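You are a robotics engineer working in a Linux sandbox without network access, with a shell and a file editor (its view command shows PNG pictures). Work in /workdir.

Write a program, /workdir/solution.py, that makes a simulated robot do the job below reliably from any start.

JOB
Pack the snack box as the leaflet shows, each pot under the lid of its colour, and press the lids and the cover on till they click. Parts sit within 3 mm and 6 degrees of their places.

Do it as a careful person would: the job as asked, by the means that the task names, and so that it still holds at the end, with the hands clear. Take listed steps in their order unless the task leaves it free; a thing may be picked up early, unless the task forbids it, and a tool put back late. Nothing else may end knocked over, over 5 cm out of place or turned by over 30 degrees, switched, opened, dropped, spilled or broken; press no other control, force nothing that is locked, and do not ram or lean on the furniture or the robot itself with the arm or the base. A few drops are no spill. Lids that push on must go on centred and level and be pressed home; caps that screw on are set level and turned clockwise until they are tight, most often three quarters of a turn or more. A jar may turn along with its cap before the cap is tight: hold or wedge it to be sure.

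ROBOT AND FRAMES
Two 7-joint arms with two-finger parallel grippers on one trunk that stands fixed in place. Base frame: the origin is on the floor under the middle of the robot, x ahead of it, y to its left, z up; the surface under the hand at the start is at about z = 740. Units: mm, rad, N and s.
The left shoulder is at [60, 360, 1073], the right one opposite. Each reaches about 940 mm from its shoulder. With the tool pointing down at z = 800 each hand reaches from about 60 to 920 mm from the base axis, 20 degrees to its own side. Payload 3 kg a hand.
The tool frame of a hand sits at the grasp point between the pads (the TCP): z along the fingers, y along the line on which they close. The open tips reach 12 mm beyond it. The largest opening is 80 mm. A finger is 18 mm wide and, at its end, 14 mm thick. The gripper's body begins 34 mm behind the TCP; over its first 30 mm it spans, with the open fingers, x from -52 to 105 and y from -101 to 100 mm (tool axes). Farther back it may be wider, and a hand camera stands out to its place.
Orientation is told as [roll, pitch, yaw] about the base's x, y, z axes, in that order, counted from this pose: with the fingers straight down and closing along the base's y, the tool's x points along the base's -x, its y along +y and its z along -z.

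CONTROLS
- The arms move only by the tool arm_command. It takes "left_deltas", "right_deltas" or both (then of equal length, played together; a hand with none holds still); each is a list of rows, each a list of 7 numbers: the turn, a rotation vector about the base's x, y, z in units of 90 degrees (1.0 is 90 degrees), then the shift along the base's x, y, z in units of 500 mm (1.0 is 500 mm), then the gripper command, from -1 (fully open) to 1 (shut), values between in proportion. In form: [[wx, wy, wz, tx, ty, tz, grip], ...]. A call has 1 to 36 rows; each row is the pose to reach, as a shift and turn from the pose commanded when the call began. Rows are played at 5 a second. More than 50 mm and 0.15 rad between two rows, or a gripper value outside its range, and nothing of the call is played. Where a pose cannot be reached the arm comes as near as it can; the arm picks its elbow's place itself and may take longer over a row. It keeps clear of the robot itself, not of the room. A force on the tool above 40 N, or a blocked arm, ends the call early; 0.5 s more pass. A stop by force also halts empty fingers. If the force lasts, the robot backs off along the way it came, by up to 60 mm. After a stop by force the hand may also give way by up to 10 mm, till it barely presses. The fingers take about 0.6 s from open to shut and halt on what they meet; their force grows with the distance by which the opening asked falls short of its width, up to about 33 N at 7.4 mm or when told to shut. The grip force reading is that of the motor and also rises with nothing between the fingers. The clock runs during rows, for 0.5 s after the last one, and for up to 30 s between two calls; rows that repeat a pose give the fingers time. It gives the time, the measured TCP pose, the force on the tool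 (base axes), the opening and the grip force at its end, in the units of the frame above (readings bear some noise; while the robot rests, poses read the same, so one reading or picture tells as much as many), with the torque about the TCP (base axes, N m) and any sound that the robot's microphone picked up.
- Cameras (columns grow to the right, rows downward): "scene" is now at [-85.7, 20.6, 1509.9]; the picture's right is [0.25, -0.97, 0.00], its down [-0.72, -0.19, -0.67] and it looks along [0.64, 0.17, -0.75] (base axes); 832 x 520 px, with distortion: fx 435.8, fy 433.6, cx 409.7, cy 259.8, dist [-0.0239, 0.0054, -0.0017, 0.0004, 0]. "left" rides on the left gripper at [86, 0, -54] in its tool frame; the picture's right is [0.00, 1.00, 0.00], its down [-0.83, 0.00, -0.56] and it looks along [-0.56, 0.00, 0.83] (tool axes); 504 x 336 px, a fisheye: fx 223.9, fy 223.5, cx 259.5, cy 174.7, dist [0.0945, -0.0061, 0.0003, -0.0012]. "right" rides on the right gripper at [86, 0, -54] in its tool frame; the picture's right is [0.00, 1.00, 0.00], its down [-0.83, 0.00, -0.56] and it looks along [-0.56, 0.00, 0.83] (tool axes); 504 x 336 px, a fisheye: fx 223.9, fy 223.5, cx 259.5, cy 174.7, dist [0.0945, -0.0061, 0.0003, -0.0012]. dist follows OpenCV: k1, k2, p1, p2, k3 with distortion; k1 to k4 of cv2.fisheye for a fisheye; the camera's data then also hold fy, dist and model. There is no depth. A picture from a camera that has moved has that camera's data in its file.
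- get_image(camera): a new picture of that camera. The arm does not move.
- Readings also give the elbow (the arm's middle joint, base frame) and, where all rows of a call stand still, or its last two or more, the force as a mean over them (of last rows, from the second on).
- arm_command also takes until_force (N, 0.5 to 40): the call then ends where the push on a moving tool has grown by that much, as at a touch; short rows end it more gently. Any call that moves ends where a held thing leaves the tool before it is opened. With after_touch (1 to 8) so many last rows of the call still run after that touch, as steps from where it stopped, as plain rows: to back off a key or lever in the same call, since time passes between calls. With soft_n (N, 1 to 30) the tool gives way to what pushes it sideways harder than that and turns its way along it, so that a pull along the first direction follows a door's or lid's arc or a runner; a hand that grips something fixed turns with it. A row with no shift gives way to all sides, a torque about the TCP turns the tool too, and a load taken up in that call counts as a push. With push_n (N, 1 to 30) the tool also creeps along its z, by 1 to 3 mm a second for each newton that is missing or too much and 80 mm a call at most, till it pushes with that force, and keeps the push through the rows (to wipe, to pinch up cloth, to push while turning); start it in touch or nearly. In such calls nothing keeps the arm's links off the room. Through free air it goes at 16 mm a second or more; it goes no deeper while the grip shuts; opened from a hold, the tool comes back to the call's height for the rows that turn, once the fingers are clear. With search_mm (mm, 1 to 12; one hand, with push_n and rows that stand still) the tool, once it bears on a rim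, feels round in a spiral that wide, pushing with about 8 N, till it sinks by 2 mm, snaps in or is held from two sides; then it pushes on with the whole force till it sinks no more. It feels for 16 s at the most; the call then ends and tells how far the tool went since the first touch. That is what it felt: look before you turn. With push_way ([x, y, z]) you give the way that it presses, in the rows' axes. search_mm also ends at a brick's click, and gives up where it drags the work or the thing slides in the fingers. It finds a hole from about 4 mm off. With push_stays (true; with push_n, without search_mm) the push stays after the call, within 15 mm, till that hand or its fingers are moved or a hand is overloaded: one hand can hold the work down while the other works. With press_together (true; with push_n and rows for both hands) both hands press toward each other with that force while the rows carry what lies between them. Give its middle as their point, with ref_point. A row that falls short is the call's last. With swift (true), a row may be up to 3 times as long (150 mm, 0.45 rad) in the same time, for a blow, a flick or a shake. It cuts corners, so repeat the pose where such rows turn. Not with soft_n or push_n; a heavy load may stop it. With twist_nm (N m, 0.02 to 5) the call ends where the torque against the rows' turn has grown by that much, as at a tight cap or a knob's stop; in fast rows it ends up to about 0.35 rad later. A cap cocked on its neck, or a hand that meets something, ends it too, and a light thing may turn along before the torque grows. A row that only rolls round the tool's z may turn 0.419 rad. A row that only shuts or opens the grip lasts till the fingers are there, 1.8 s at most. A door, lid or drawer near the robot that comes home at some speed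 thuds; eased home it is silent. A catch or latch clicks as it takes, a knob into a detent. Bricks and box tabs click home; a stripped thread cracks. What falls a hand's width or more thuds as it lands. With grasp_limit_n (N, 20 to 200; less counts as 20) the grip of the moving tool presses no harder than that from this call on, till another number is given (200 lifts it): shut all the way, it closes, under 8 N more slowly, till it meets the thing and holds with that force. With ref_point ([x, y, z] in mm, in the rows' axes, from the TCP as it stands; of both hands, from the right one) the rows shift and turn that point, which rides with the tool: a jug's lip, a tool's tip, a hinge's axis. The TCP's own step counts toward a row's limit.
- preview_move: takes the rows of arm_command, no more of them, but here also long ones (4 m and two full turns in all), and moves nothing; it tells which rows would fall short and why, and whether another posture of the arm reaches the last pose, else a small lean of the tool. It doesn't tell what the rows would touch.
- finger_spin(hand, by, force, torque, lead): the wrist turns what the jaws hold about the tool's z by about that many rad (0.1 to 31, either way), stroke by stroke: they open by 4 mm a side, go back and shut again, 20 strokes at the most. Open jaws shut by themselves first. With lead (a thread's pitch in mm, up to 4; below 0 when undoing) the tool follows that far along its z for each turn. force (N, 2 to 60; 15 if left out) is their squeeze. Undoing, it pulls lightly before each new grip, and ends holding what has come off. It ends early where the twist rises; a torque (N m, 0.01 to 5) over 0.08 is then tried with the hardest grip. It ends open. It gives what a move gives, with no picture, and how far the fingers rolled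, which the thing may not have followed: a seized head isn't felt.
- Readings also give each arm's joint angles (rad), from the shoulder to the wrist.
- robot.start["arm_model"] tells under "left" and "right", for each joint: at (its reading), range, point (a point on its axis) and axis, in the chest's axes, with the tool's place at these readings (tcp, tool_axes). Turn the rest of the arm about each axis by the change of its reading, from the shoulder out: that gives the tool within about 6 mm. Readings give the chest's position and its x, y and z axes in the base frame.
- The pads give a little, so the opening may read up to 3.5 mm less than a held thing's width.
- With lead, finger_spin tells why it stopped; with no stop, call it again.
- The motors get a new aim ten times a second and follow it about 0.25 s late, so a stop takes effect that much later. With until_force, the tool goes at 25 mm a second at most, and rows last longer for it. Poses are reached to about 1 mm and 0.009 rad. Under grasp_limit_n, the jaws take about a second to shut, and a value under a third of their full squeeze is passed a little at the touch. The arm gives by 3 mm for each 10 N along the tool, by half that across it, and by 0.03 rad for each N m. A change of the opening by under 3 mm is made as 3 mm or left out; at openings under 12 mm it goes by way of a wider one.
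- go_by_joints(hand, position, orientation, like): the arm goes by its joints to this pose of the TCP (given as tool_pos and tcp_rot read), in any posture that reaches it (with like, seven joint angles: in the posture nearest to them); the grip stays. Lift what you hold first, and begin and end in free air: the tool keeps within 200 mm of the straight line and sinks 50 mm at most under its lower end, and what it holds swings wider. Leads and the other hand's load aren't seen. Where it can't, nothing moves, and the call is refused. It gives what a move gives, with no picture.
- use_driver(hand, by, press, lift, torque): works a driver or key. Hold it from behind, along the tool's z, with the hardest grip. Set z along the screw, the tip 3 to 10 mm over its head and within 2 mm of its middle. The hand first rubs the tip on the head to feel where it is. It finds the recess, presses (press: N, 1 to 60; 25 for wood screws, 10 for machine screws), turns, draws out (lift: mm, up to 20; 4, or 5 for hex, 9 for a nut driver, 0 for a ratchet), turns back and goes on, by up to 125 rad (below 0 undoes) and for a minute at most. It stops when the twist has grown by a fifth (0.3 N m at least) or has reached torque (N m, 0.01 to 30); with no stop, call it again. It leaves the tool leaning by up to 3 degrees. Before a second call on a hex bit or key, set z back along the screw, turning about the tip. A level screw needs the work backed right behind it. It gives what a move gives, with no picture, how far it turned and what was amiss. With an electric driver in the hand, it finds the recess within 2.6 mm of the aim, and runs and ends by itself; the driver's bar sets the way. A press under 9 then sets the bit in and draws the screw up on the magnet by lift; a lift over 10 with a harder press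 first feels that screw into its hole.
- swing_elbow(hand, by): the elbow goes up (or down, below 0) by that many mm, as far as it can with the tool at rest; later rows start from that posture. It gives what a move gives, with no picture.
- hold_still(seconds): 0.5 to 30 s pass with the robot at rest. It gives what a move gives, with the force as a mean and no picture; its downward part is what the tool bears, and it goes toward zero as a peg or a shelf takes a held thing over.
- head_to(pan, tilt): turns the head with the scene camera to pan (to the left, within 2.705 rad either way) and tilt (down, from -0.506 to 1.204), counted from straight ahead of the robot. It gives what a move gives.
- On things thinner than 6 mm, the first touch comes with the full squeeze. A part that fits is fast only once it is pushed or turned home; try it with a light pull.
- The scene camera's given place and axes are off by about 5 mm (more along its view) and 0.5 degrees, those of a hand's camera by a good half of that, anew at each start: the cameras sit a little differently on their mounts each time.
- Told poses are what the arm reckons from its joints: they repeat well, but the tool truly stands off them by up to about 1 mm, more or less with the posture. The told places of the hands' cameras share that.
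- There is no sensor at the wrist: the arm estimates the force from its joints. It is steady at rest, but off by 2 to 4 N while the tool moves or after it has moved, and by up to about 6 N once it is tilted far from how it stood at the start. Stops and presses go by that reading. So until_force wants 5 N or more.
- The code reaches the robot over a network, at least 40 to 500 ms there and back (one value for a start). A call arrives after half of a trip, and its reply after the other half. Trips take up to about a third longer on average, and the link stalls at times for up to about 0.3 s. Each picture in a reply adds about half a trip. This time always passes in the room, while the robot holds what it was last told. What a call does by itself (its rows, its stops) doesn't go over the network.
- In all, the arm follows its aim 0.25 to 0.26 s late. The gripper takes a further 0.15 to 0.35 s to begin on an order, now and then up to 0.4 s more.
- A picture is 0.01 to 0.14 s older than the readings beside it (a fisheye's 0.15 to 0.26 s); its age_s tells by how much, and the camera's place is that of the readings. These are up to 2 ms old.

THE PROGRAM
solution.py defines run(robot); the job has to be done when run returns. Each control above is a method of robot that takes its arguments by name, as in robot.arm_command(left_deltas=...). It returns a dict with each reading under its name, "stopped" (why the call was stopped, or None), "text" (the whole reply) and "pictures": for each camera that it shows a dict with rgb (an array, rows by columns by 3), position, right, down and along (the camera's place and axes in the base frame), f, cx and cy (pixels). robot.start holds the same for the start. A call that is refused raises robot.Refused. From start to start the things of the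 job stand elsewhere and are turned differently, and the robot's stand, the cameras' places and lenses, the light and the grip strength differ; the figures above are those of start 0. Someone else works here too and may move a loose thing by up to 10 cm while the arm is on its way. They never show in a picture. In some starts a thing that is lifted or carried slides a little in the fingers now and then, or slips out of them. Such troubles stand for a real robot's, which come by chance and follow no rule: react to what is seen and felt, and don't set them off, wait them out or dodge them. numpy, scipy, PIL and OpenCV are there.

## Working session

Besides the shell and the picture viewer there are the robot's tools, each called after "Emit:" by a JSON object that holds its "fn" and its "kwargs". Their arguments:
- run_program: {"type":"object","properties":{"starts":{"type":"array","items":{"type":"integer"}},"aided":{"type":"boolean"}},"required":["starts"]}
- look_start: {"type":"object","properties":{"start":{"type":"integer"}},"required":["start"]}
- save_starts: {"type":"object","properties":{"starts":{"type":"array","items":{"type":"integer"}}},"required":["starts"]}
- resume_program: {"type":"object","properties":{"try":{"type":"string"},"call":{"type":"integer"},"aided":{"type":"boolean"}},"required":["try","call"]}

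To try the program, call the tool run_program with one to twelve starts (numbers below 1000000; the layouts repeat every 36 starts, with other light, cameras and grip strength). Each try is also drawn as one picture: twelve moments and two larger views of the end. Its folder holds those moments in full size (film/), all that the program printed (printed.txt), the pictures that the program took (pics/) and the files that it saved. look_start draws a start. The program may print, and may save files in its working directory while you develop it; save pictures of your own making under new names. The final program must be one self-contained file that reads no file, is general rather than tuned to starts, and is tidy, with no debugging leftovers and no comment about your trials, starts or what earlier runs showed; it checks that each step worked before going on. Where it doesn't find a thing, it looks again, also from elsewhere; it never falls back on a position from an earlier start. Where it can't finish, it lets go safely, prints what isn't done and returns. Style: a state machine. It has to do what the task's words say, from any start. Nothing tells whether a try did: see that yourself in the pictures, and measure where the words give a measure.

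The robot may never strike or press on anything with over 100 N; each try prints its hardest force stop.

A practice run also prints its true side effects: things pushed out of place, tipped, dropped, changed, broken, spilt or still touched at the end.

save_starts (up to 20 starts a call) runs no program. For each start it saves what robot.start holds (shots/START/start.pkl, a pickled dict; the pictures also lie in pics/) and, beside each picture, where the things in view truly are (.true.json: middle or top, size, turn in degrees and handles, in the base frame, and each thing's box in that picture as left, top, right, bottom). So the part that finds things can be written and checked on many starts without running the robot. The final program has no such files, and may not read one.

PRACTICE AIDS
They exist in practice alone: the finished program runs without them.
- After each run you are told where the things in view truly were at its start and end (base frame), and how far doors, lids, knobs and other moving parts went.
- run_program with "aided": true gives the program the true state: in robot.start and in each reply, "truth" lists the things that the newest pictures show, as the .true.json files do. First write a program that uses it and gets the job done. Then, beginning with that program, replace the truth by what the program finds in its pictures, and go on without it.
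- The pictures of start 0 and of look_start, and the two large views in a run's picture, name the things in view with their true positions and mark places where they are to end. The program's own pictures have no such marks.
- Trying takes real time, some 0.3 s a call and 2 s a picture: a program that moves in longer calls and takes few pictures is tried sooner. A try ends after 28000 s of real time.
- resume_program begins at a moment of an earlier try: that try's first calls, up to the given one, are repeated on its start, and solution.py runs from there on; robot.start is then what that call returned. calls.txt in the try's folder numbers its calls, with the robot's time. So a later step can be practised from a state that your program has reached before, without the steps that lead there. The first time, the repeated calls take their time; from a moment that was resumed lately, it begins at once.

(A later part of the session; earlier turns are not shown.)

```bash
cd /workdir; python3 dev/sum.py 017
```

```text
017_start2 
  wd: sur PAl gra 0 ins 21 -0 -0 che [0.2 -0.1 0.4][1.1 -0.0 0.0] 
  yd: PAl gra 0 ins 29 14 -1 -1 che [0.4 0.3 -0.0][-0.5 0.2 0.0] 
  ip: PAl gra 0 ins -0 che [-0.2 -0.3 0.1][-0.6 0.1 0.0] 
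  spo: PAl gra -0 ins 4 che [-1.6 -0.9 0.3][-1.6 -0.9 0.0] 
  for: PAl gra 0 ins -0 che [-0.2 0.1 0.2][0.0 0.3 0.0] yaw 1 
  rp: PAr gra 0 ins 1 che [0.6 -1.4 -0.1][-0.1 -3.2 0.0] 
  gp: PAr gra -0 ins 2 che fin loc2s+ loc2s+ PArlean7 gra 0 fin loc2s+ loc2s+ PArlean6 gra 0 ins 2 che BAD [0.9 3.3 -0.0][-0.4 1.5 0.0] PAl gra -0 ins 1 che [-0.8 2.0 -0.1][-0.9 0.6 0.0] 
  yp: PAr gra 0 ins 1 che [1.5 0.8 -0.0][0.9 -0.7 0.0] 
  pp: PAr gra -0 ins 0 che [-0.9 -1.1 0.1][-1.1 -1.8 0.0] 
  rl: PAr gra 0 ins 2 pre 2 snap@18.9 che BAD [3.5 -1.0 0.3][2.1 -3.2 0.0] PAllean1 gra 0 nud 1 che [0.4 0.5 -0.1][0.8 -1.4 0.0] 
  gl: PAr gra -0 ins 1 pre 1 snap@17.1 che [0.5 1.3 0.2][-0.4 1.5 0.0] 
  yl: PAr gra -0 ins 1 pre 2 snap@13.9 che BAD [3.0 0.7 0.2][3.6 0.3 0.0] PAl gra 0 nud 1 che [-0.1 0.9 -0.1][0.9 -0.7 0.0] 
  pl: PAr gra 0 ins 1 pre 1 snap@15.0 che [-0.5 -1.3 0.2][-0.3 -1.1 0.0] 
  cov: PAl ins PAl gra 0 ins 2 pre 2 snap@21.3 che loc0s- fin real 959 cpu 37
017_start6 
  wd: sur PAl gra 0 ins -0 -0 che [-0.7 0.0 0.1][-0.5 0.1 0.0] 
  yd: PAl gra 0 ins 30 14 -0 -0 che [0.1 0.4 0.4][0.3 -0.5 0.0] 
  ip: PAl gra -0 ins 22 1 che [1.2 0.4 0.2][1.3 -0.1 0.0] 
  spo: PAl gra -0 ins 2 che [-1.6 -0.6 0.1][-2.0 -0.9 0.0] 
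  for: PAl gra -0 ins -0 che [-0.1 0.2 -0.3][-0.6 -0.0 0.0] 
  rp: PAr gra 0 ins 1 che [-0.1 0.2 -0.1][-0.2 0.9 0.0] 
  gp: PAr gra 0 ins -0 che [0.0 1.7 -0.0][0.5 0.1 0.0] 
  yp: PAr gra -0 STOP#189(the held thing left the) rec fin loc0s+ loc1s+ PAr gra -0 STOP#211(the held thing left the) rec fin loc1s+ loc1s+ PAr gra 1 ins 1 che [-0.1 1.3 0.1][-1.6 1.1 0.0] 
  pp: PAr gra 0 ins 1 che [-0.6 -0.8 0.0][-0.6 -1.6 0.0] 
  rl: PAr gra 0 ins 3 pre 3 snap@21.0 che [-1.3 0.1 0.1][-2.2 0.6 0.0] 
  gl: PAr gra 0 ins 7 pre 3 snap@19.1 che BAD [-1.5 2.1 0.2][-1.7 1.9 0.0] PAllean1 gra 0 nud 1 che [-0.0 0.1 0.2][-0.5 0.0 0.0] 
  yl: PAr gra -0 STOP#341(the held thing left the) rec fin loc0s+ loc0s+ PAr gra 0 han sta REFUSED arm_command row 1 steps farther than a row can; nothing moved rec han fin 40 real 717 cpu 27
```

View /workdir/runs/017_start2/film.png

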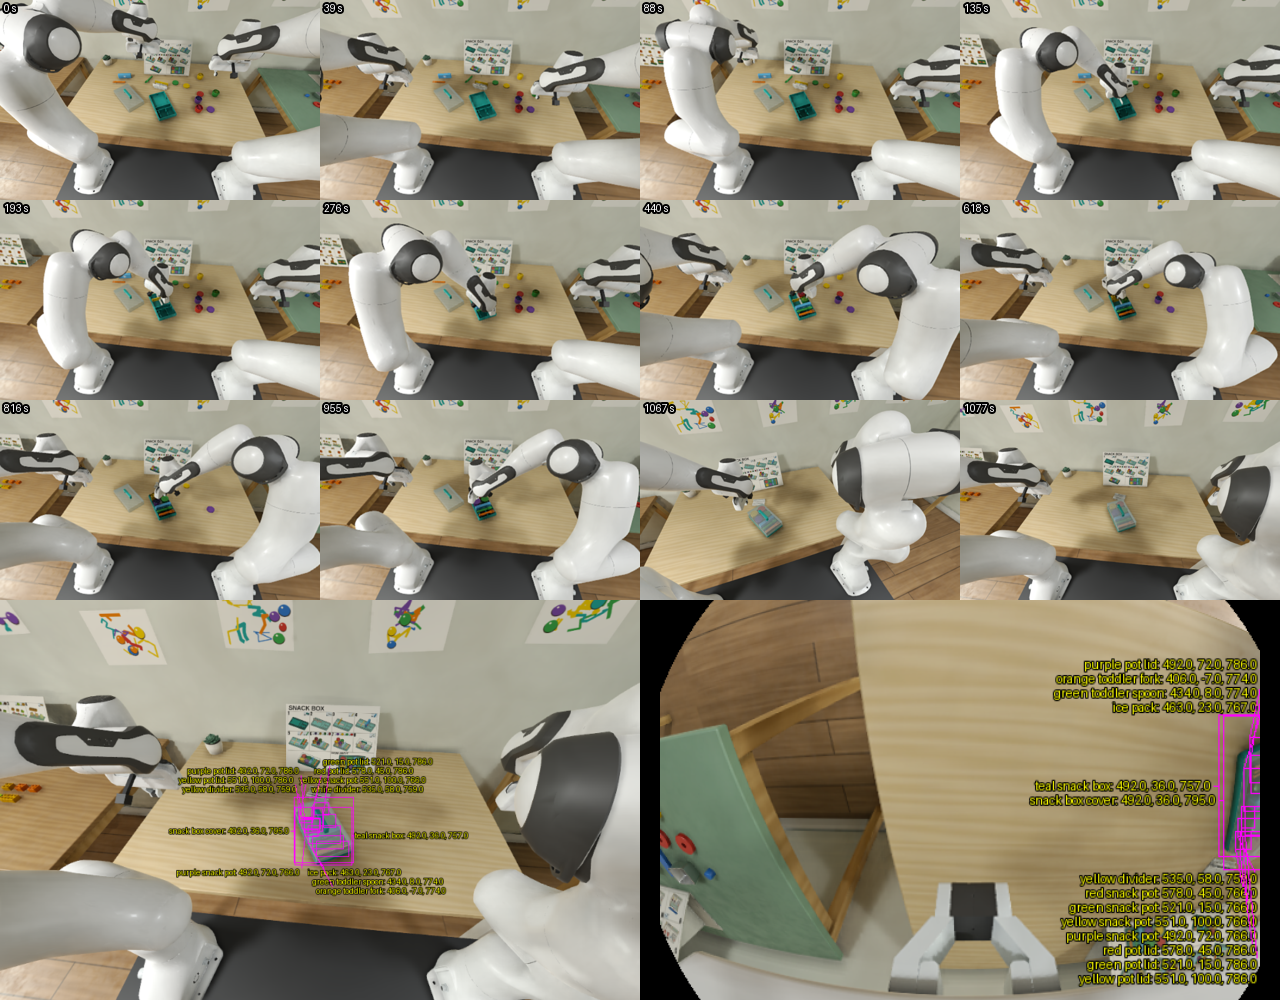

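```bash
cd /workdir && awk '/^INSERT green pot/{f=1} /^NEXT yellow pot/{f=0} f' runs/017_start2/log.txt | grep -v "^    #" | cut -c1-140 | head -24; awk '/^INSERT cover/{f=1} f' runs/017_start2/log.txt | cut -c1-140| head -24; echo; awk '/^GRASP yellow lid/{f=1} f' runs/017_start6/log.txt | cut -c1-170 | head -60
```

```text
INSERT green pot right #171 t404
   fit green pot v[55] s0.81 n229 moved [-1.2 -1.5 -0.6] err [-1.8 -1.1 3.0] tilt 0/0 
   fit green pot v[55] s0.71 n221 moved [-0.7 -0.8 -2.1] err [-1.3 -0.4 1.5] tilt 0/0 
   fit green pot v[55] s0.73 n222 moved [-1.1 -1.3 -1.8] err [-1.4 -0.5 1.7] tilt 2/0 
   fit box v[55] s0.92 n131 moved [-0.1 -0.1 0.1] err [-0.9 1.1 0.2] yaw 0.4 tilt 0/0 
  LOW 2.4
CHECK green pot right #176 t418
   fit box v[56, 57] s0.90 n294 moved [-0.2 -0.7 0.1] err [-1.1 0.5 0.3] yaw 0.4 tilt 0/0 
   fit green pot v[56, 57] s0.47 n286 moved [1.2 0.7 -0.1] err [0.0 -0.7 0.3] tilt 1/0 
   fit green pot v[56, 57] s0.52 n291 moved [2.2 4.8 -0.5] err [0.1 0.9 -0.1] tilt 7/0 
FIND green pot right #180 t424
   locate green pot True tumbled [0.51 0.43 0.37 0.46 0.44 0.48 0.41 0.48 0.58 0.37 0.44 0.40 0.42 0.42 0.37 0.47 0.48 0.57 0.51 0.38] err [
   locate green pot True tumbled [0.32 0.37 0.35 0.38 0.37 0.32 0.33 0.43 0.24 0.27 0.39 0.41 0.41 0.37 0.37 0.38 0.34 0.61 0.38 0.48] err [
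PLAN green pot right #192 t449
  pick PACK right c3 lean7 slack220 open76 [-0.0 -0.0 44.5]
APPROACH green pot right #192 t449
   fit green pot v[64] s0.53 n135 moved [-0.5 1.0 0.0] err [0.5 1.9 0.3] tilt 7/0 
GRASP green pot right #194 t457
  LOW 0.5
   fit green pot v[65] s0.49 n94 moved [-2.8 -2.6 0.1] err [-2.2 -0.7 0.4] tilt 7/0 
FIND green pot right #198 t465
   locate green pot True tumbled [0.42 0.46 0.42 0.46 0.50 0.40 0.47 0.59 0.40 0.35 0.48 0.50 0.45 0.48 0.42 0.44 0.58 0.41 0.51 0.35] err [
   locate green pot True tumbled [0.31 0.38 0.36 0.33 0.38 0.31 0.32 0.33 0.50 0.25 0.39 0.41 0.41 0.39 0.35 0.39 0.36 0.61 0.38 0.44] err [
PLAN green pot right #210 t491
INSERT cover left #441 t1016
   fit cover v[125] s0.98 n79 moved [-0.4 -0.4 0.1] err [0.7 0.1 1.3] yaw 0.5 tilt 0/0 
   fit cover v[125] s0.99 n81 moved [0.1 -0.2 0.5] err [1.1 0.3 1.7] yaw 0.5 tilt 0/0 
   fit cover v[125] s1.00 n82 moved [0.9 0.1 1.4] err [0.5 -0.0 2.6] yaw 0.4 tilt 1/0 
    #443 l 3 d [0.2 0.4 -6.1] -> [491.9 36.9 870.8] F [-2.0 0.0 2.1] w 17.8  
    #444 l 34 d [-0.0 0.0 -50.9] -> [491.7 36.3 829.0] F [-2.5 -0.8 4.2] w 17.8 STOP row 30 the force on the tool changed b {'stopped in row
  LOW 1.6
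    #445 l 7 d [0.0 0.0 0.0] -> [491.7 36.4 829.0] F [-1.9 -0.7 3.8] w 39.5  
    #446 l 7 d [0.0 0.0 40.0] -> [492.0 37.2 868.8] F [-1.5 -0.2 1.8] w 39.5  
PRESS cover left #446 t1030
    #447 l 7 d [0.0 0.0 0.0] -> [492.0 37.2 868.7] F [-1.7 -0.1 2.0] w 0.0  
    #448 l 4 d [-0.6 -0.3 -15.9] -> [491.7 36.9 853.2] F [-1.2 0.7 3.5] w 0.0  
    #449 l 10 d [-0.1 -0.1 -15.1] -> [491.5 36.5 844.5] F [-0.9 -1.7 4.2] w 0.0 STOP row 8  the force on the tool changed b {'stopped in row
  LOW 1.5
    #450 l 3 d [-0.6 0.3 -2.5] -> [491.2 36.2 844.3] F [-0.4 -1.1 9.5] w 0.0  
    #451 l 3 d [-0.5 0.5 -2.5] -> [491.1 36.3 844.3] F [-0.7 -1.6 13.2] w 0.0  
    #452 l 3 d [-0.4 0.4 -2.5] -> [491.3 36.5 844.2] F [-1.0 -2.5 17.1] w 0.0  
    #453 l 3 d [-0.5 0.3 -2.5] -> [491.3 36.7 843.2] F [-2.4 0.0 21.3] w 0.0  {'heard': 'snap'}
    #454 l 11 d [2.1 -1.6 50.0] -> [491.6 36.8 884.6] F [-2.3 -0.3 0.4] w 0.0  
CHECK cover left #454 t1046
    #455 l 5 d [0.0 0.0 6.4] -> [491.8 36.6 890.5] F [-2.2 0.5 1.2] w 0.0  
    #457 l 15 d [0.1 -0.1 0.1] -> [491.6 36.5 890.9] F [-1.1 -1.0 1.6] w 0.0  
   fit box v[126, 127] s0.00 n0 moved [0.0 0.0 0.0] err [-0.6 0.1 -0.0] yaw 0.3 tilt 0/0 
    #459 l 20 d [-70.6 -44.3 56.4] -> [420.9 -7.6 947.5] F [-0.9 -0.1 1.7] w 0.0  

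GRASP yellow lid right #334 t711
    #335 r 3 d [-0.1 0.5 -10.0] -> [823.5 -298.3 803.8] F [-1.2 0.7 0.2] w 77.7  
    #336 r 12 d [0.0 0.1 -49.9] -> [823.6 -297.8 754.0] F [-1.4 0.7 1.1] w 77.7  
  LOW -0.0
   fit yellow lid v[99] s0.98 n139 moved [-0.1 -0.5 0.1] err [-0.6 -0.4 0.1] tilt 0/0 
    #338 r 3 d [-0.1 -0.5 0.1] -> [823.6 -297.9 754.1] F [-1.5 0.7 1.0] w 77.7  
    #339 r 7 d [0.0 0.0 0.0] -> [823.6 -298.6 754.3] F [-1.9 0.6 0.5] w 54.5  
    #340 r 6 d [0.0 0.0 20.0] -> [823.6 -298.5 774.0] F [-0.6 1.1 -1.0] w 54.5  
CARRY yellow lid right #340 t722
    #341 r 29 d [-352.6 406.1 69.6] -> [758.3 -223.9 791.9] F [-0.5 1.5 -0.3] w 0.0 STOP row 6  the held thing left the tool; t {'stopped in row 6 (right hand)': 'the hel
RECOVER yellow lid right #341 t724
    #342 r 8 d [0.0 0.0 50.0] -> [758.5 -224.5 841.6] F [-1.5 -0.7 -0.6] w 0.0  
    #343 r 7 d [0.0 0.0 0.0] -> [758.6 -224.5 841.6] F [-1.5 -0.7 -0.7] w 80.0  
FIND yellow lid right #343 t729
    #344 r 8 d [-5.0 -64.8 81.4] -> [753.6 -289.2 923.1] F [-0.5 0.9 -1.2] w 80.0  
    #346 r 15 d [-59.2 52.5 0.0] -> [694.4 -236.8 923.0] F [-0.1 -0.7 0.3] w 80.0  
    #348 r 15 d [34.7 71.0 0.0] -> [728.8 -165.2 923.1] F [-0.5 0.0 -0.5] w 80.0  
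   locate yellow lid True tumbled [0.93 0.95 0.95 0.93 0.95 0.93 0.93 0.95] err [-0.6 0.4 10.2] tilt 180/0 0s
    #350 r 8 d [58.3 -80.7 -76.0] -> [787.1 -246.2 846.9] F [-0.8 1.1 0.6] w 80.0  
    #352 r 16 d [-13.9 -22.1 0.1] -> [772.9 -268.1 847.0] F [0.0 1.1 -0.1] w 80.0  
    #354 r 16 d [19.5 -17.6 0.0] -> [792.7 -285.8 847.5] F [-0.7 1.4 -1.3] w 80.0  
   locate yellow lid True tumbled [0.94 0.94 0.94 0.94 0.94 0.94 0.94 0.94] err [-0.6 0.5 10.1] tilt 180/0 0s
PLAN yellow lid right #355 t750
  pick PASS right c27 lean0 slack54 open78 [-0.0 0.0 -3.8]
APPROACH yellow lid right #355 t750
    #356 r 10 d [0.7 20.4 -33.3] -> [793.2 -265.9 814.4] F [-0.3 0.7 0.6] w 80.0  
   fit yellow lid v[106] s1.00 n149 moved [-0.1 -0.3 -0.0] err [-0.7 0.2 10.1] tilt 180/0 
GRASP yellow lid right #357 t754
    #358 r 3 d [-0.1 -0.2 -10.1] -> [793.6 -265.8 803.9] F [-0.8 0.6 -0.5] w 80.0  
    #359 r 12 d [-0.1 0.0 -50.0] -> [793.3 -265.9 754.3] F [-0.9 0.9 0.4] w 80.0  
  LOW 0.4
   fit yellow lid v[107] s0.96 n139 moved [-0.1 -0.3 -0.0] err [-0.8 -0.1 10.1] tilt 180/0 
    #361 r 3 d [-0.1 -0.3 -0.1] -> [793.3 -265.9 754.3] F [-0.9 0.9 0.6] w 80.0  
    #362 r 7 d [0.0 0.0 0.0] -> [793.3 -265.9 754.3] F [-0.9 0.9 0.6] w 54.5  
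    #363 r 6 d [0.0 0.0 20.0] -> [793.4 -265.8 773.3] F [-1.1 0.7 -1.3] w 54.5  
HANDOVER yellow lid right #363 t764
    preview {}
    preview {}
    #366 r 25 d [-313.3 261.1 186.1] -> [479.8 -5.1 959.5] F [0.0 0.5 -0.2] w 54.5  
    #367 r 19 d [0.1 -4.1 0.2] -> [480.0 -8.7 960.6] F [-1.7 -1.2 -2.4] w 54.5  
    #368 l 20 d [80.0 -470.8 -40.0] -> [480.0 48.5 959.3] F [-2.0 -4.0 -2.8] w 69.2  
   fit yellow lid v[108] s0.94 n124 moved [0.9 -1.9 0.3] err [0.6 -1.6 -0.3] tilt 89/90 
    #370 l 3 d [-0.7 -11.7 1.7] -> [479.5 37.5 961.1] F [-1.3 -4.4 -3.8] w 69.2  
    #371 l 10 d [1.0 -30.0 -0.5] -> [479.9 7.5 961.0] F [-4.2 -2.1 -4.5] w 69.2  
    #372 l 7 d [0.0 0.0 0.0] -> [479.7 7.3 961.1] F [-3.0 -2.8 -5.1] w 54.7  
    #373 r 7 d [0.0 0.0 0.0] -> [479.9 -8.7 960.6] F [-1.0 -1.0 -1.8] w 68.5  
    #374 r 26 d [-80.0 -511.1 39.7] -> [399.8 -520.2 999.9] F [-0.7 1.8 0.0] w 68.5  
    #375 l 18 d [-0.1 -12.2 -1.0] -> [480.5 -5.3 960.5] F [0.6 -2.2 -0.3] w 54.7  
STAGE yellow lid left #375 t799
    #376 l 15 d [-80.1 -135.0 -181.1] -> [417.8 -109.3 834.8] F [-0.2 -1.3 -0.9] w 54.7  
    #377 l 36 d [-16.4 -28.3 -82.0] -> [416.5 -110.9 829.4] F [0.6 -1.3 -1.5] w 54.7  
   REFUSED arm_command row 1 steps farther than a row can; nothing moved
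RECOVER yellow lid left #378 t804
    #379 l 8 d [0.0 0.0 50.0] -> [416.5 -109.9 879.0] F [-0.7 -2.4 -1.4] w 54.7  
HANDOVER yellow lid left #379 t807
FINISH yellow lid left #379 t807
    #380 l 9 d [-16.5 -29.3 -100.3] -> [415.5 -110.0 877.1] F [1.2 -2.0 -0.5] w 54.7  
    #381 l 36 d [0.0 0.0 -89.7] -> [415.7 -110.0 787.2] F [-0.4 -2.0 1.1] w 54.7  
    #382 l 21 d [-0.1 0.0 -47.3] -> [415.7 -109.6 780.4] F [0.9 -2.1 0.1] w 54.7 STOP row 5  the force on the tool changed b {'stopped in row 5 (left hand)': "the force o
  LOW 40.4
```

```bash
cd /workdir && wc -l src/*.py && cat src/h_job.py
```

```text
  170 src/a_geom.py
  168 src/b_parts.py
  171 src/c_view.py
  142 src/d_fit.py
  180 src/e_arm.py
  283 src/f_plan.py
  128 src/g_find.py
  445 src/h_job.py
 1687 total


# ---------------------------------------------------------------- the job

State = Enum("State", "SURVEY NEXT FIND PLAN APPROACH GRASP DRAG STAGE HANDOVER NUDGE "
                      "CARRY INSERT PRESS CHECK INSPECT RECOVER FINISH")
POSTS = {"left": [(430, 480), (720, 480), (720, 170), (430, 170)],
         "right": [(430, -340), (720, -340), (720, -60), (430, -60)]}
RETRIES = [(0, 0), (0, 1.3), (0, -1.3), (1.5, 1.3), (-1.5, -1.3)]
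RUB = [(2.5, 0), (-2.5, 0), (0, 0), (0, 2), (0, -2), (0, 0)]
MOST_TRIES = 12


class Blocked(Exception):
    """The arm met something where the way seemed free."""


class Stuck(Exception):
    """The job can't be finished."""


class Job:
    """The state machine: each state is the method of its name and returns the next state."""

    def __init__(self, robot):
        self.robot = robot
        readings = dict(robot.start)
        self.arms = [Arm(robot, side, readings) for side in POSTS]
        self.world = World(self.arms)
        self.finder = Finder(self.world)
        self.arm = self.arms[0]     # the arm at work; the other one is parked
        self.part = self.world.parts[0]
        self.pick = None
        self.held = None            # the tool's pose in the frame of the part that it holds
        self.hint = None            # where a lost part was last
        self.inspector = None       # the arm that has looked over the full box
        self.mishaps = 0

    def run(self):
        state = State.SURVEY
        while state is not State.FINISH:
            try:
                state = getattr(self, state.name.lower())()
            except (Dropped, Blocked, self.robot.Refused):
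                self.mishaps += 1
                state = State.RECOVER if self.mishaps < MOST_TRIES else State.FINISH
            except Stuck as reason:
                print("Giving up:", reason)
                state = State.FINISH
        self.finish()

    # ---- moving and looking

    def travel(self, goal):
        arm = self.arm
        points = hand_skin(max(arm.width, arm.opening))
        if arm.load:
            points = np.vstack([points, apply(inverse(self.held), self.part.shape.skin)])
        if not arm.move(*self.world.route(arm, arm.at, goal, points), step=22 if arm.load else 40):
            raise Blocked

    def use(self, arm):
        if arm is not self.arm:
            self.travel(self.arm.park)
            self.arm = arm

    def lower(self, goal, beyond=0, step=2.5, feel=7):
        """Goes down to the goal and beyond, or till it touches. Gives how far above the goal it is then."""
        self.arm.move(raised(goal, -beyond), step=step, feel=feel)
        return (self.arm.at - goal)[2, 3]

    def ease_in(self, goal, seat):
        """Lowers the part into its seat; where it catches, rubs it lightly to and fro, so that it drops in."""
        arm = self.arm
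        for rubs_left in (4, 3, 2, 1, 0):
            height = self.lower(goal, 7, step=1.6)
            goal = pose(level((arm.aim - goal)[:3, 3])) @ goal
            if height < 10 and self.part.kind is DIVIDER:
                return self.lower(goal, 14, feel=16) < 6
            if height < 10 or self.part.kind.entry < 10:
                return True
            if rubs_left:
                arm.move(*[pose(seat[:3, :3] @ (*way, -0.7)) @ arm.aim for way in RUB], step=0.7)
        return False

    def let_go(self, opening):
        self.arm.open(opening)
        self.arm.shift(40 * Z)

    def look_round(self, target, distance, yaws):
        """Pictures of the target from several sides, as far as the arm gets there."""
        arm, views = self.arm, []
        outward = heading(target - arm.shoulder)
        for yaw in sorted(yaws, reverse=bool(arm.twist(arm.at) > 0)):
            for back, up in itertools.product((0, 40, 80, 130, 200, 300), (0, 50)):
                at = pose(up * Z - back * bearing(outward)) @ arm.facing(target, distance, outward + yaw)
                if arm.slack(at) > 10 and self.world.gap(apply(at, hand_skin(80))) > 20:
                    self.travel(at)
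                    views.append(arm.look())
                    break
        return views

    def sweep(self, yaw=0.0):
        """Pictures of this arm's side of the table."""
        views = []
        for x, y in POSTS[self.arm.side]:
            self.travel(pose((x, y, 950), yaw * Z) @ DOWN)
            views.append(self.arm.look())
        return views

    def head_views(self):
        views = []
        for pan in (-0.3, 0.5, 0.1):
            self.robot.head_to(pan=pan, tilt=0.8)
            views.append(View(self.robot.get_image(camera="scene")["pictures"]["scene"], np.eye(4), (5, 0.009)))
        return views

    def calibrate(self):
        """Finds from pictures of the box how this arm's camera truly sits on its mount."""
        arm, box = self.arm, self.world.box
        views = (self.look_round(box.middle, 260, (-1.5, 0, 1.5))
                 + self.look_round(box.middle, 185, (-1.5, -0.5, 1.5)))
        for view in views:
            view.doubt = np.repeat((0.4, 0.002), 3)
        result = self.finder.fit(box, box.at, views, reaches=(24,) + WIDE + (2,), calibrate=True)
        if result.good:
            box.at = result.at
            arm.mount, arm.doubt = arm.mount @ result.mount, (0.4, 0.002)
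            for view, camera in zip(views, result.cameras):
                view.at = camera
        return views if result.good else []

    def lose(self):
        """The part isn't where it was thought to be."""
        self.hint, self.part.at, self.part.packed = self.part.middle, None, False
        return State.FIND

    def find_box(self):
        box = self.world.box
        if not self.finder.locate_box(self.look_round(box.middle, 300, (-1.2, 0, 1.2)) + self.head_views()):
            raise Stuck("the box can't be found")

    # ---- the states

    def survey(self):
        """Finds the leaflet and the box, calibrates both hand cameras and looks over the whole table."""
        world = self.world
        views = [View(picture, np.eye(4), (5, 0.009)) for picture in self.robot.start["pictures"].values()]
        for arm in self.arms:
            arm.move(arm.park, step=45)
        for more in (list, self.head_views, self.sweep):
            views += more()
            if world.leaflet.at is None:
                world.leaflet.at = find_leaflet(views)
            if self.finder.locate_box(views) and world.leaflet.at is not None:
                break
        if world.box.at is None:
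            raise Stuck("the box can't be found")
        views = []
        for arm in self.arms[::-1]:
            self.use(arm)
            seen = self.calibrate()
            if not seen:
                self.find_box()
                seen = self.calibrate()
            views += seen + self.sweep()
        world.box.at = max((world.box.at @ spin for spin in spins(2)), key=lambda at: bay_contrast(at, views))
        if world.leaflet.at is not None:
            self.finder.refit(world.leaflet, views, (10, 10, 0.3, 0.002, 0.002, 0.05), NARROW)
        self.finder.locate_all(views)
        if any(part.at is None for part in world.parts):
            for arm in self.arms:
                self.use(arm)
                views += self.sweep(-0.9 * arm.sign)
            self.finder.locate_all(views)
        return State.NEXT

    def next(self):
        """Takes up the first part on the leaflet that isn't packed."""
        self.part = next((part for part in self.world.parts if not part.packed), None)
        self.hint = None
        if self.part is None:
            return State.FINISH
        return State.FIND if self.part.at is None else State.PLAN

    def find(self):
        """Looks for the part round where it was, then all over the table, and for any way that it may lie."""
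        part, views = self.part, []
        for yaw in (None, 0, -0.9):
            if yaw is not None:
                for arm in (self.arm, self.world.other(self.arm)):
                    self.use(arm)
                    views += self.sweep(yaw * arm.sign)
            elif self.hint is not None:
                views += self.look_round(self.hint, 270, (-1.3, 0, 1.3))
            self.finder.search(part, views, self.hint if yaw is None else None)
            if part.at is not None and part.tumbled:
                near = part.middle
                self.use(min(self.arms, key=lambda arm: norm(arm.shoulder - near) - 100 * (arm is self.arm)))
                self.finder.locate(part, self.look_round(near, 190, (-1.4, 0, 1.4)), near)
            if part.at is not None:
                return State.PLAN
        raise Stuck(f"the {part.name} can't be found")

    def plan(self):
        """Chooses the arm and the grasp."""
        part = self.part
        part.tries += 1
        self.pick = self.world.pick(part) if part.tries <= MOST_TRIES else None
        if self.pick is None:
            raise Stuck(f"the {part.name} can't be put in its place")
        self.use(self.pick.arm)
        if part.kind is COVER and self.pick.aim is Aim.PACK and self.inspector is not self.arm:
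            return State.INSPECT
        return State.APPROACH

    def approach(self):
        """Goes over the part and makes sure that it is still there."""
        arm, part = self.arm, self.part
        arm.opening = self.pick.opening
        planned = part.at @ self.pick.grasp.tool
        self.travel(raised(planned, 60))
        if not self.finder.refit(part, [arm.look()]):
            return self.lose()
        if norm((part.at @ self.pick.grasp.tool - planned)[:3, 3]) > 5:
            return State.PLAN
        return State.DRAG if self.pick.aim is Aim.DRAG else State.GRASP

    def grasp(self):
        """Brings the fingers round the part, looks once more, shuts them and checks the width."""
        arm, part, grasp = self.arm, self.part, self.pick.grasp
        goal = part.at @ grasp.tool
        arm.move(raised(goal, 50))
        if self.lower(goal, step=5) > 2 and self.lower(goal) > 2 or not self.finder.refit(part, [arm.look()], reaches=NARROW):
            arm.shift(60 * Z)
            return self.lose()
        goal = part.at @ grasp.tool
        arm.move(goal, step=10)
        self.held = grasp.held @ pose((inverse(goal) @ arm.at)[:3, 3] * (1, 0, 1))
        arm.open(0)
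        if not grasp.width - min(5, grasp.width / 2) < arm.width < grasp.width + 3:
            self.let_go(self.pick.opening)
            return self.lose()
        arm.load = arm.width
        if part.kind is not COVER:
            self.inspector = None
        if part.clicked:
            return State.NUDGE
        part.at = None
        arm.shift(20 * Z, step=6)
        return {Aim.PACK: State.CARRY, Aim.STAGE: State.STAGE, Aim.PASS: State.HANDOVER}[self.pick.aim]

    def drag(self):
        """Draws a flat part nearer under the fingertips."""
        arm, part = self.arm, self.part
        goal = part.at @ self.pick.grasp.tool
        way = self.world.drag_way(part, arm, goal)
        arm.move(raised(goal, 15))
        if abs(self.lower(goal, 8, step=2)) < 4:
            arm.move(raised(arm.at, -1.5), pose(way - 1.5 * Z) @ arm.at, step=8)
            part.at = pose(way) @ part.at
        arm.shift(50 * Z)
        return self.lose()

    def stage(self):
        """Sets the part down upright where it is easy to pack."""
        arm, part = self.arm, self.part
        at = self.world.staging(part, arm, self.held)
        if at is None:
            raise Stuck(f"there is no room for the {part.name}")
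        self.travel(raised(at @ self.held, 25))
        self.lower(at @ self.held, 8)
        self.let_go(arm.load + 18)
        part.at, part.tumbled = at, part.kind is DIVIDER
        return State.PLAN

    def handover(self):
        """The other hand takes the part in mid-air, with a grasp that is good for packing."""
        world, part, giver = self.world, self.part, self.arm
        taker = world.other(giver)
        grasp = world.partner(part, taker, self.held, giver.load)
        for at in world.meetings(giver, self.held, grasp.held)[:20] if grasp else ():
            if giver.reaches(at @ self.held) and taker.reaches(backed(at @ grasp.held, 90), at @ grasp.held):
                break
        else:
            raise Stuck(f"the {part.name} can't be turned upright")
        self.travel(pose((*at[:2, 3], 960), heading(at[:3, 3] - giver.shoulder) * Z) @ DOWN)
        taker.opening = grasp.openings[1]
        if not (giver.move(at @ self.held, step=25) and taker.move(backed(at @ grasp.held, 90), backed(at @ grasp.held, 40))):
            raise Blocked
        part.at = giver.at @ inverse(self.held)
        self.finder.refit(part, [taker.look()], (3, 3, 3, 0.05, 0.05, 0.05), screens=hand_solids(giver.at, giver.width))
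        goal, part.at = part.at @ grasp.held, None
        taker.move(backed(goal, 30))
        taker.move(goal, step=4, feel=8)
        taker.open(0)
        if abs(taker.width - grasp.width) > min(5, grasp.width / 2):
            taker.open(80)
            taker.move(backed(goal, 90), taker.park)
            raise Blocked
        giver.open(giver.load + 14)
        taker.load, self.held, self.arm = taker.width, grasp.held, taker
        giver.move(backed(giver.at, 90), giver.park)
        taker.move(pose((*at[:2, 3], 960), heading(at[:3, 3] - taker.shoulder) * Z) @ DOWN, step=25)
        return State.CARRY if part.kind is DIVIDER else State.STAGE

    def nudge(self):
        """Shifts a closed pot to the middle of its cell."""
        arm, part = self.arm, self.part
        goal = self.world.seat(part) @ pose(turn=heading((inverse(self.world.seat(part)) @ part.at)[:3, 0]) * Z) @ self.held
        arm.shift(3 * Z)
        arm.move(raised(goal, 3), step=10)
        self.lower(goal, 5)
        self.let_go(part.kind.release)
        part.at = self.world.seat(part)
        return State.CHECK

    def carry(self):
        """Takes the part over its seat."""
        part = self.part
        twin = self.world.seating(part, self.arm, self.held)[1]
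        if twin is None:
            return State.HANDOVER if part.kind is DIVIDER else State.STAGE
        self.held = twin @ self.held
        self.travel(raised(self.world.seat(part) @ self.held, part.kind.hover))
        return State.INSERT

    def insert(self):
        """Aims by a picture of the part over the box and lowers it; where it catches, lifts it and aims anew."""
        world, arm, part, kind = self.world, self.arm, self.part, self.part.kind
        arm.clicked = False
        gripped, doubts = self.held, (HELD, SAGGED, SWUNG)
        for offset in RETRIES:
            view = arm.look()
            self.held, sure = self.finder.in_hand(part, gripped, view, doubts)
            if SAGGED in doubts:
                gripped, doubts = self.held, (HELD, TIPPED, SWUNG)
            if kind is DIVIDER and sure < 0.72 and part.tries < 3:
                break
            load = [(solid, view.tool @ inverse(self.held)) for solid in part.shape.bulk]
            if kind is not COVER and not self.finder.anchor([view], load):
                self.find_box()
                return State.RECOVER
            if kind is LID:
                self.finder.refit(part.base, [view], (1, 1, 0.1, 0.01, 0.01, 0.01), NARROW, load)
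            seat = world.seat(part)
            goal = seat @ pose((*offset, 0)) @ self.held
            arm.move(raised(goal, kind.entry + 8), step=10)
            if self.ease_in(goal, seat):
                self.let_go(kind.release)
                part.at, part.tumbled = seat, False
                return State.PRESS if kind.clicks else State.CHECK
            arm.shift((raised(goal, kind.hover) - arm.at)[2, 3] * Z)
        self.inspector = None
        return State.STAGE

    def press(self):
        """Presses on the middle with the shut fingertips, step by step till it clicks."""
        arm, part = self.arm, self.part
        if not arm.clicked:
            goal = pose(apply(part.at, part.shape.top) + 12 * Z - arm.at[:3, 3]) @ arm.at
            inward = unit(level(arm.shoulder - goal[:3, 3]))
            arm.open(0)
            arm.move(raised(goal, 10), step=10)
            self.lower(goal, 5, step=2)
            start, pushed = arm.force[2], np.zeros(3)
            for _ in range(12):
                depth = 2.5 if arm.force[2] - start < 30 else 6
                step = depth * (0.25 * inward - Z) + 0.5 * level((goal - arm.at)[:3, 3])
                if arm.clicked or not arm.shift(step):
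                    break
                pushed += step
            arm.move(pose(-pushed) @ arm.at, pose(40 * Z - pushed) @ arm.at, step=6)
        part.clicked = arm.clicked
        return State.CHECK

    def check(self):
        """Measures the part in the box from two sides."""
        world, arm, part = self.world, self.arm, self.part
        views = []
        for turn in (0, -1.3 * np.sign(arm.twist(arm.at))):
            place = level(arm.at[:3, 3]) + (apply(part.at, part.shape.top)[2] + 60) * Z
            self.travel(arm.posed(place, -Z, arm.twist(arm.at) + turn))
            views.append(arm.look())
        if not self.finder.anchor(views):
            self.find_box()
        if not self.finder.in_box(part, views):
            part.tumbled = True
            return self.lose()
        part.packed = self.sits(part) and part.clicked == part.kind.clicks
        if part.kind is LID and part.clicked:
            part.base.at = raised(part.at, -37)
        return State.NEXT

    def sits(self, part):
        """Whether the part is well within its limits; after several tries, whether it is within them."""
        return self.world.misfit(part) < (0.67 if part.tries < 4 else 1)

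    def inspect(self):
        """Before the cover hides them: measures the box and checks that no loose part has shifted."""
        world = self.world
        views = self.look_round(world.box.middle + 20 * Z, 190, (-1.4, 0, 1.4))
        if not self.finder.anchor(views):
            self.find_box()
            return State.NEXT
        for part in world.parts:
            if part.kind in (CUTLERY, LID):
                part.packed = self.finder.in_box(part, views) and self.sits(part)
        self.inspector = self.arm
        return State.NEXT

    def recover(self):
        """After a drop or a bump: rises, and goes on with what is in the hand or looks for it."""
        arm, part = self.arm, self.part
        where = arm.at[:3, 3]
        arm.shift(50 * Z)
        if arm.load:
            return {Aim.PACK: State.CARRY, Aim.STAGE: State.STAGE, Aim.PASS: State.HANDOVER}[self.pick.aim]
        if self.pick is None:
            return State.SURVEY
        arm.open(80)
        if part.at is not None:
            return self.lose()
        self.hint, part.tumbled = level(where) + (TABLE + 15) * Z, True
        return State.FIND

    def finish(self):
        """Sets down what is in the hand, takes the hands clear and tells what isn't done."""
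        arm = self.arm
        try:
            if arm.load:
                at = self.world.staging(self.part, arm, self.held)
                if at is not None:
                    self.travel(raised(at @ self.held, 25))
                self.lower(pose(level(arm.at[:3, 3]) + TABLE * Z - arm.at[:3, 3]) @ arm.at)
                self.let_go(arm.load + 12)
            self.travel(arm.park)
        except (Dropped, Blocked, self.robot.Refused):
            print("The hand couldn't be parked.")
        left = [part.name for part in self.world.parts if not part.packed]
        print("Not done: " + ", ".join(left) if left else "The box is packed and closed.")


def run(robot):
    Job(robot).run()
```

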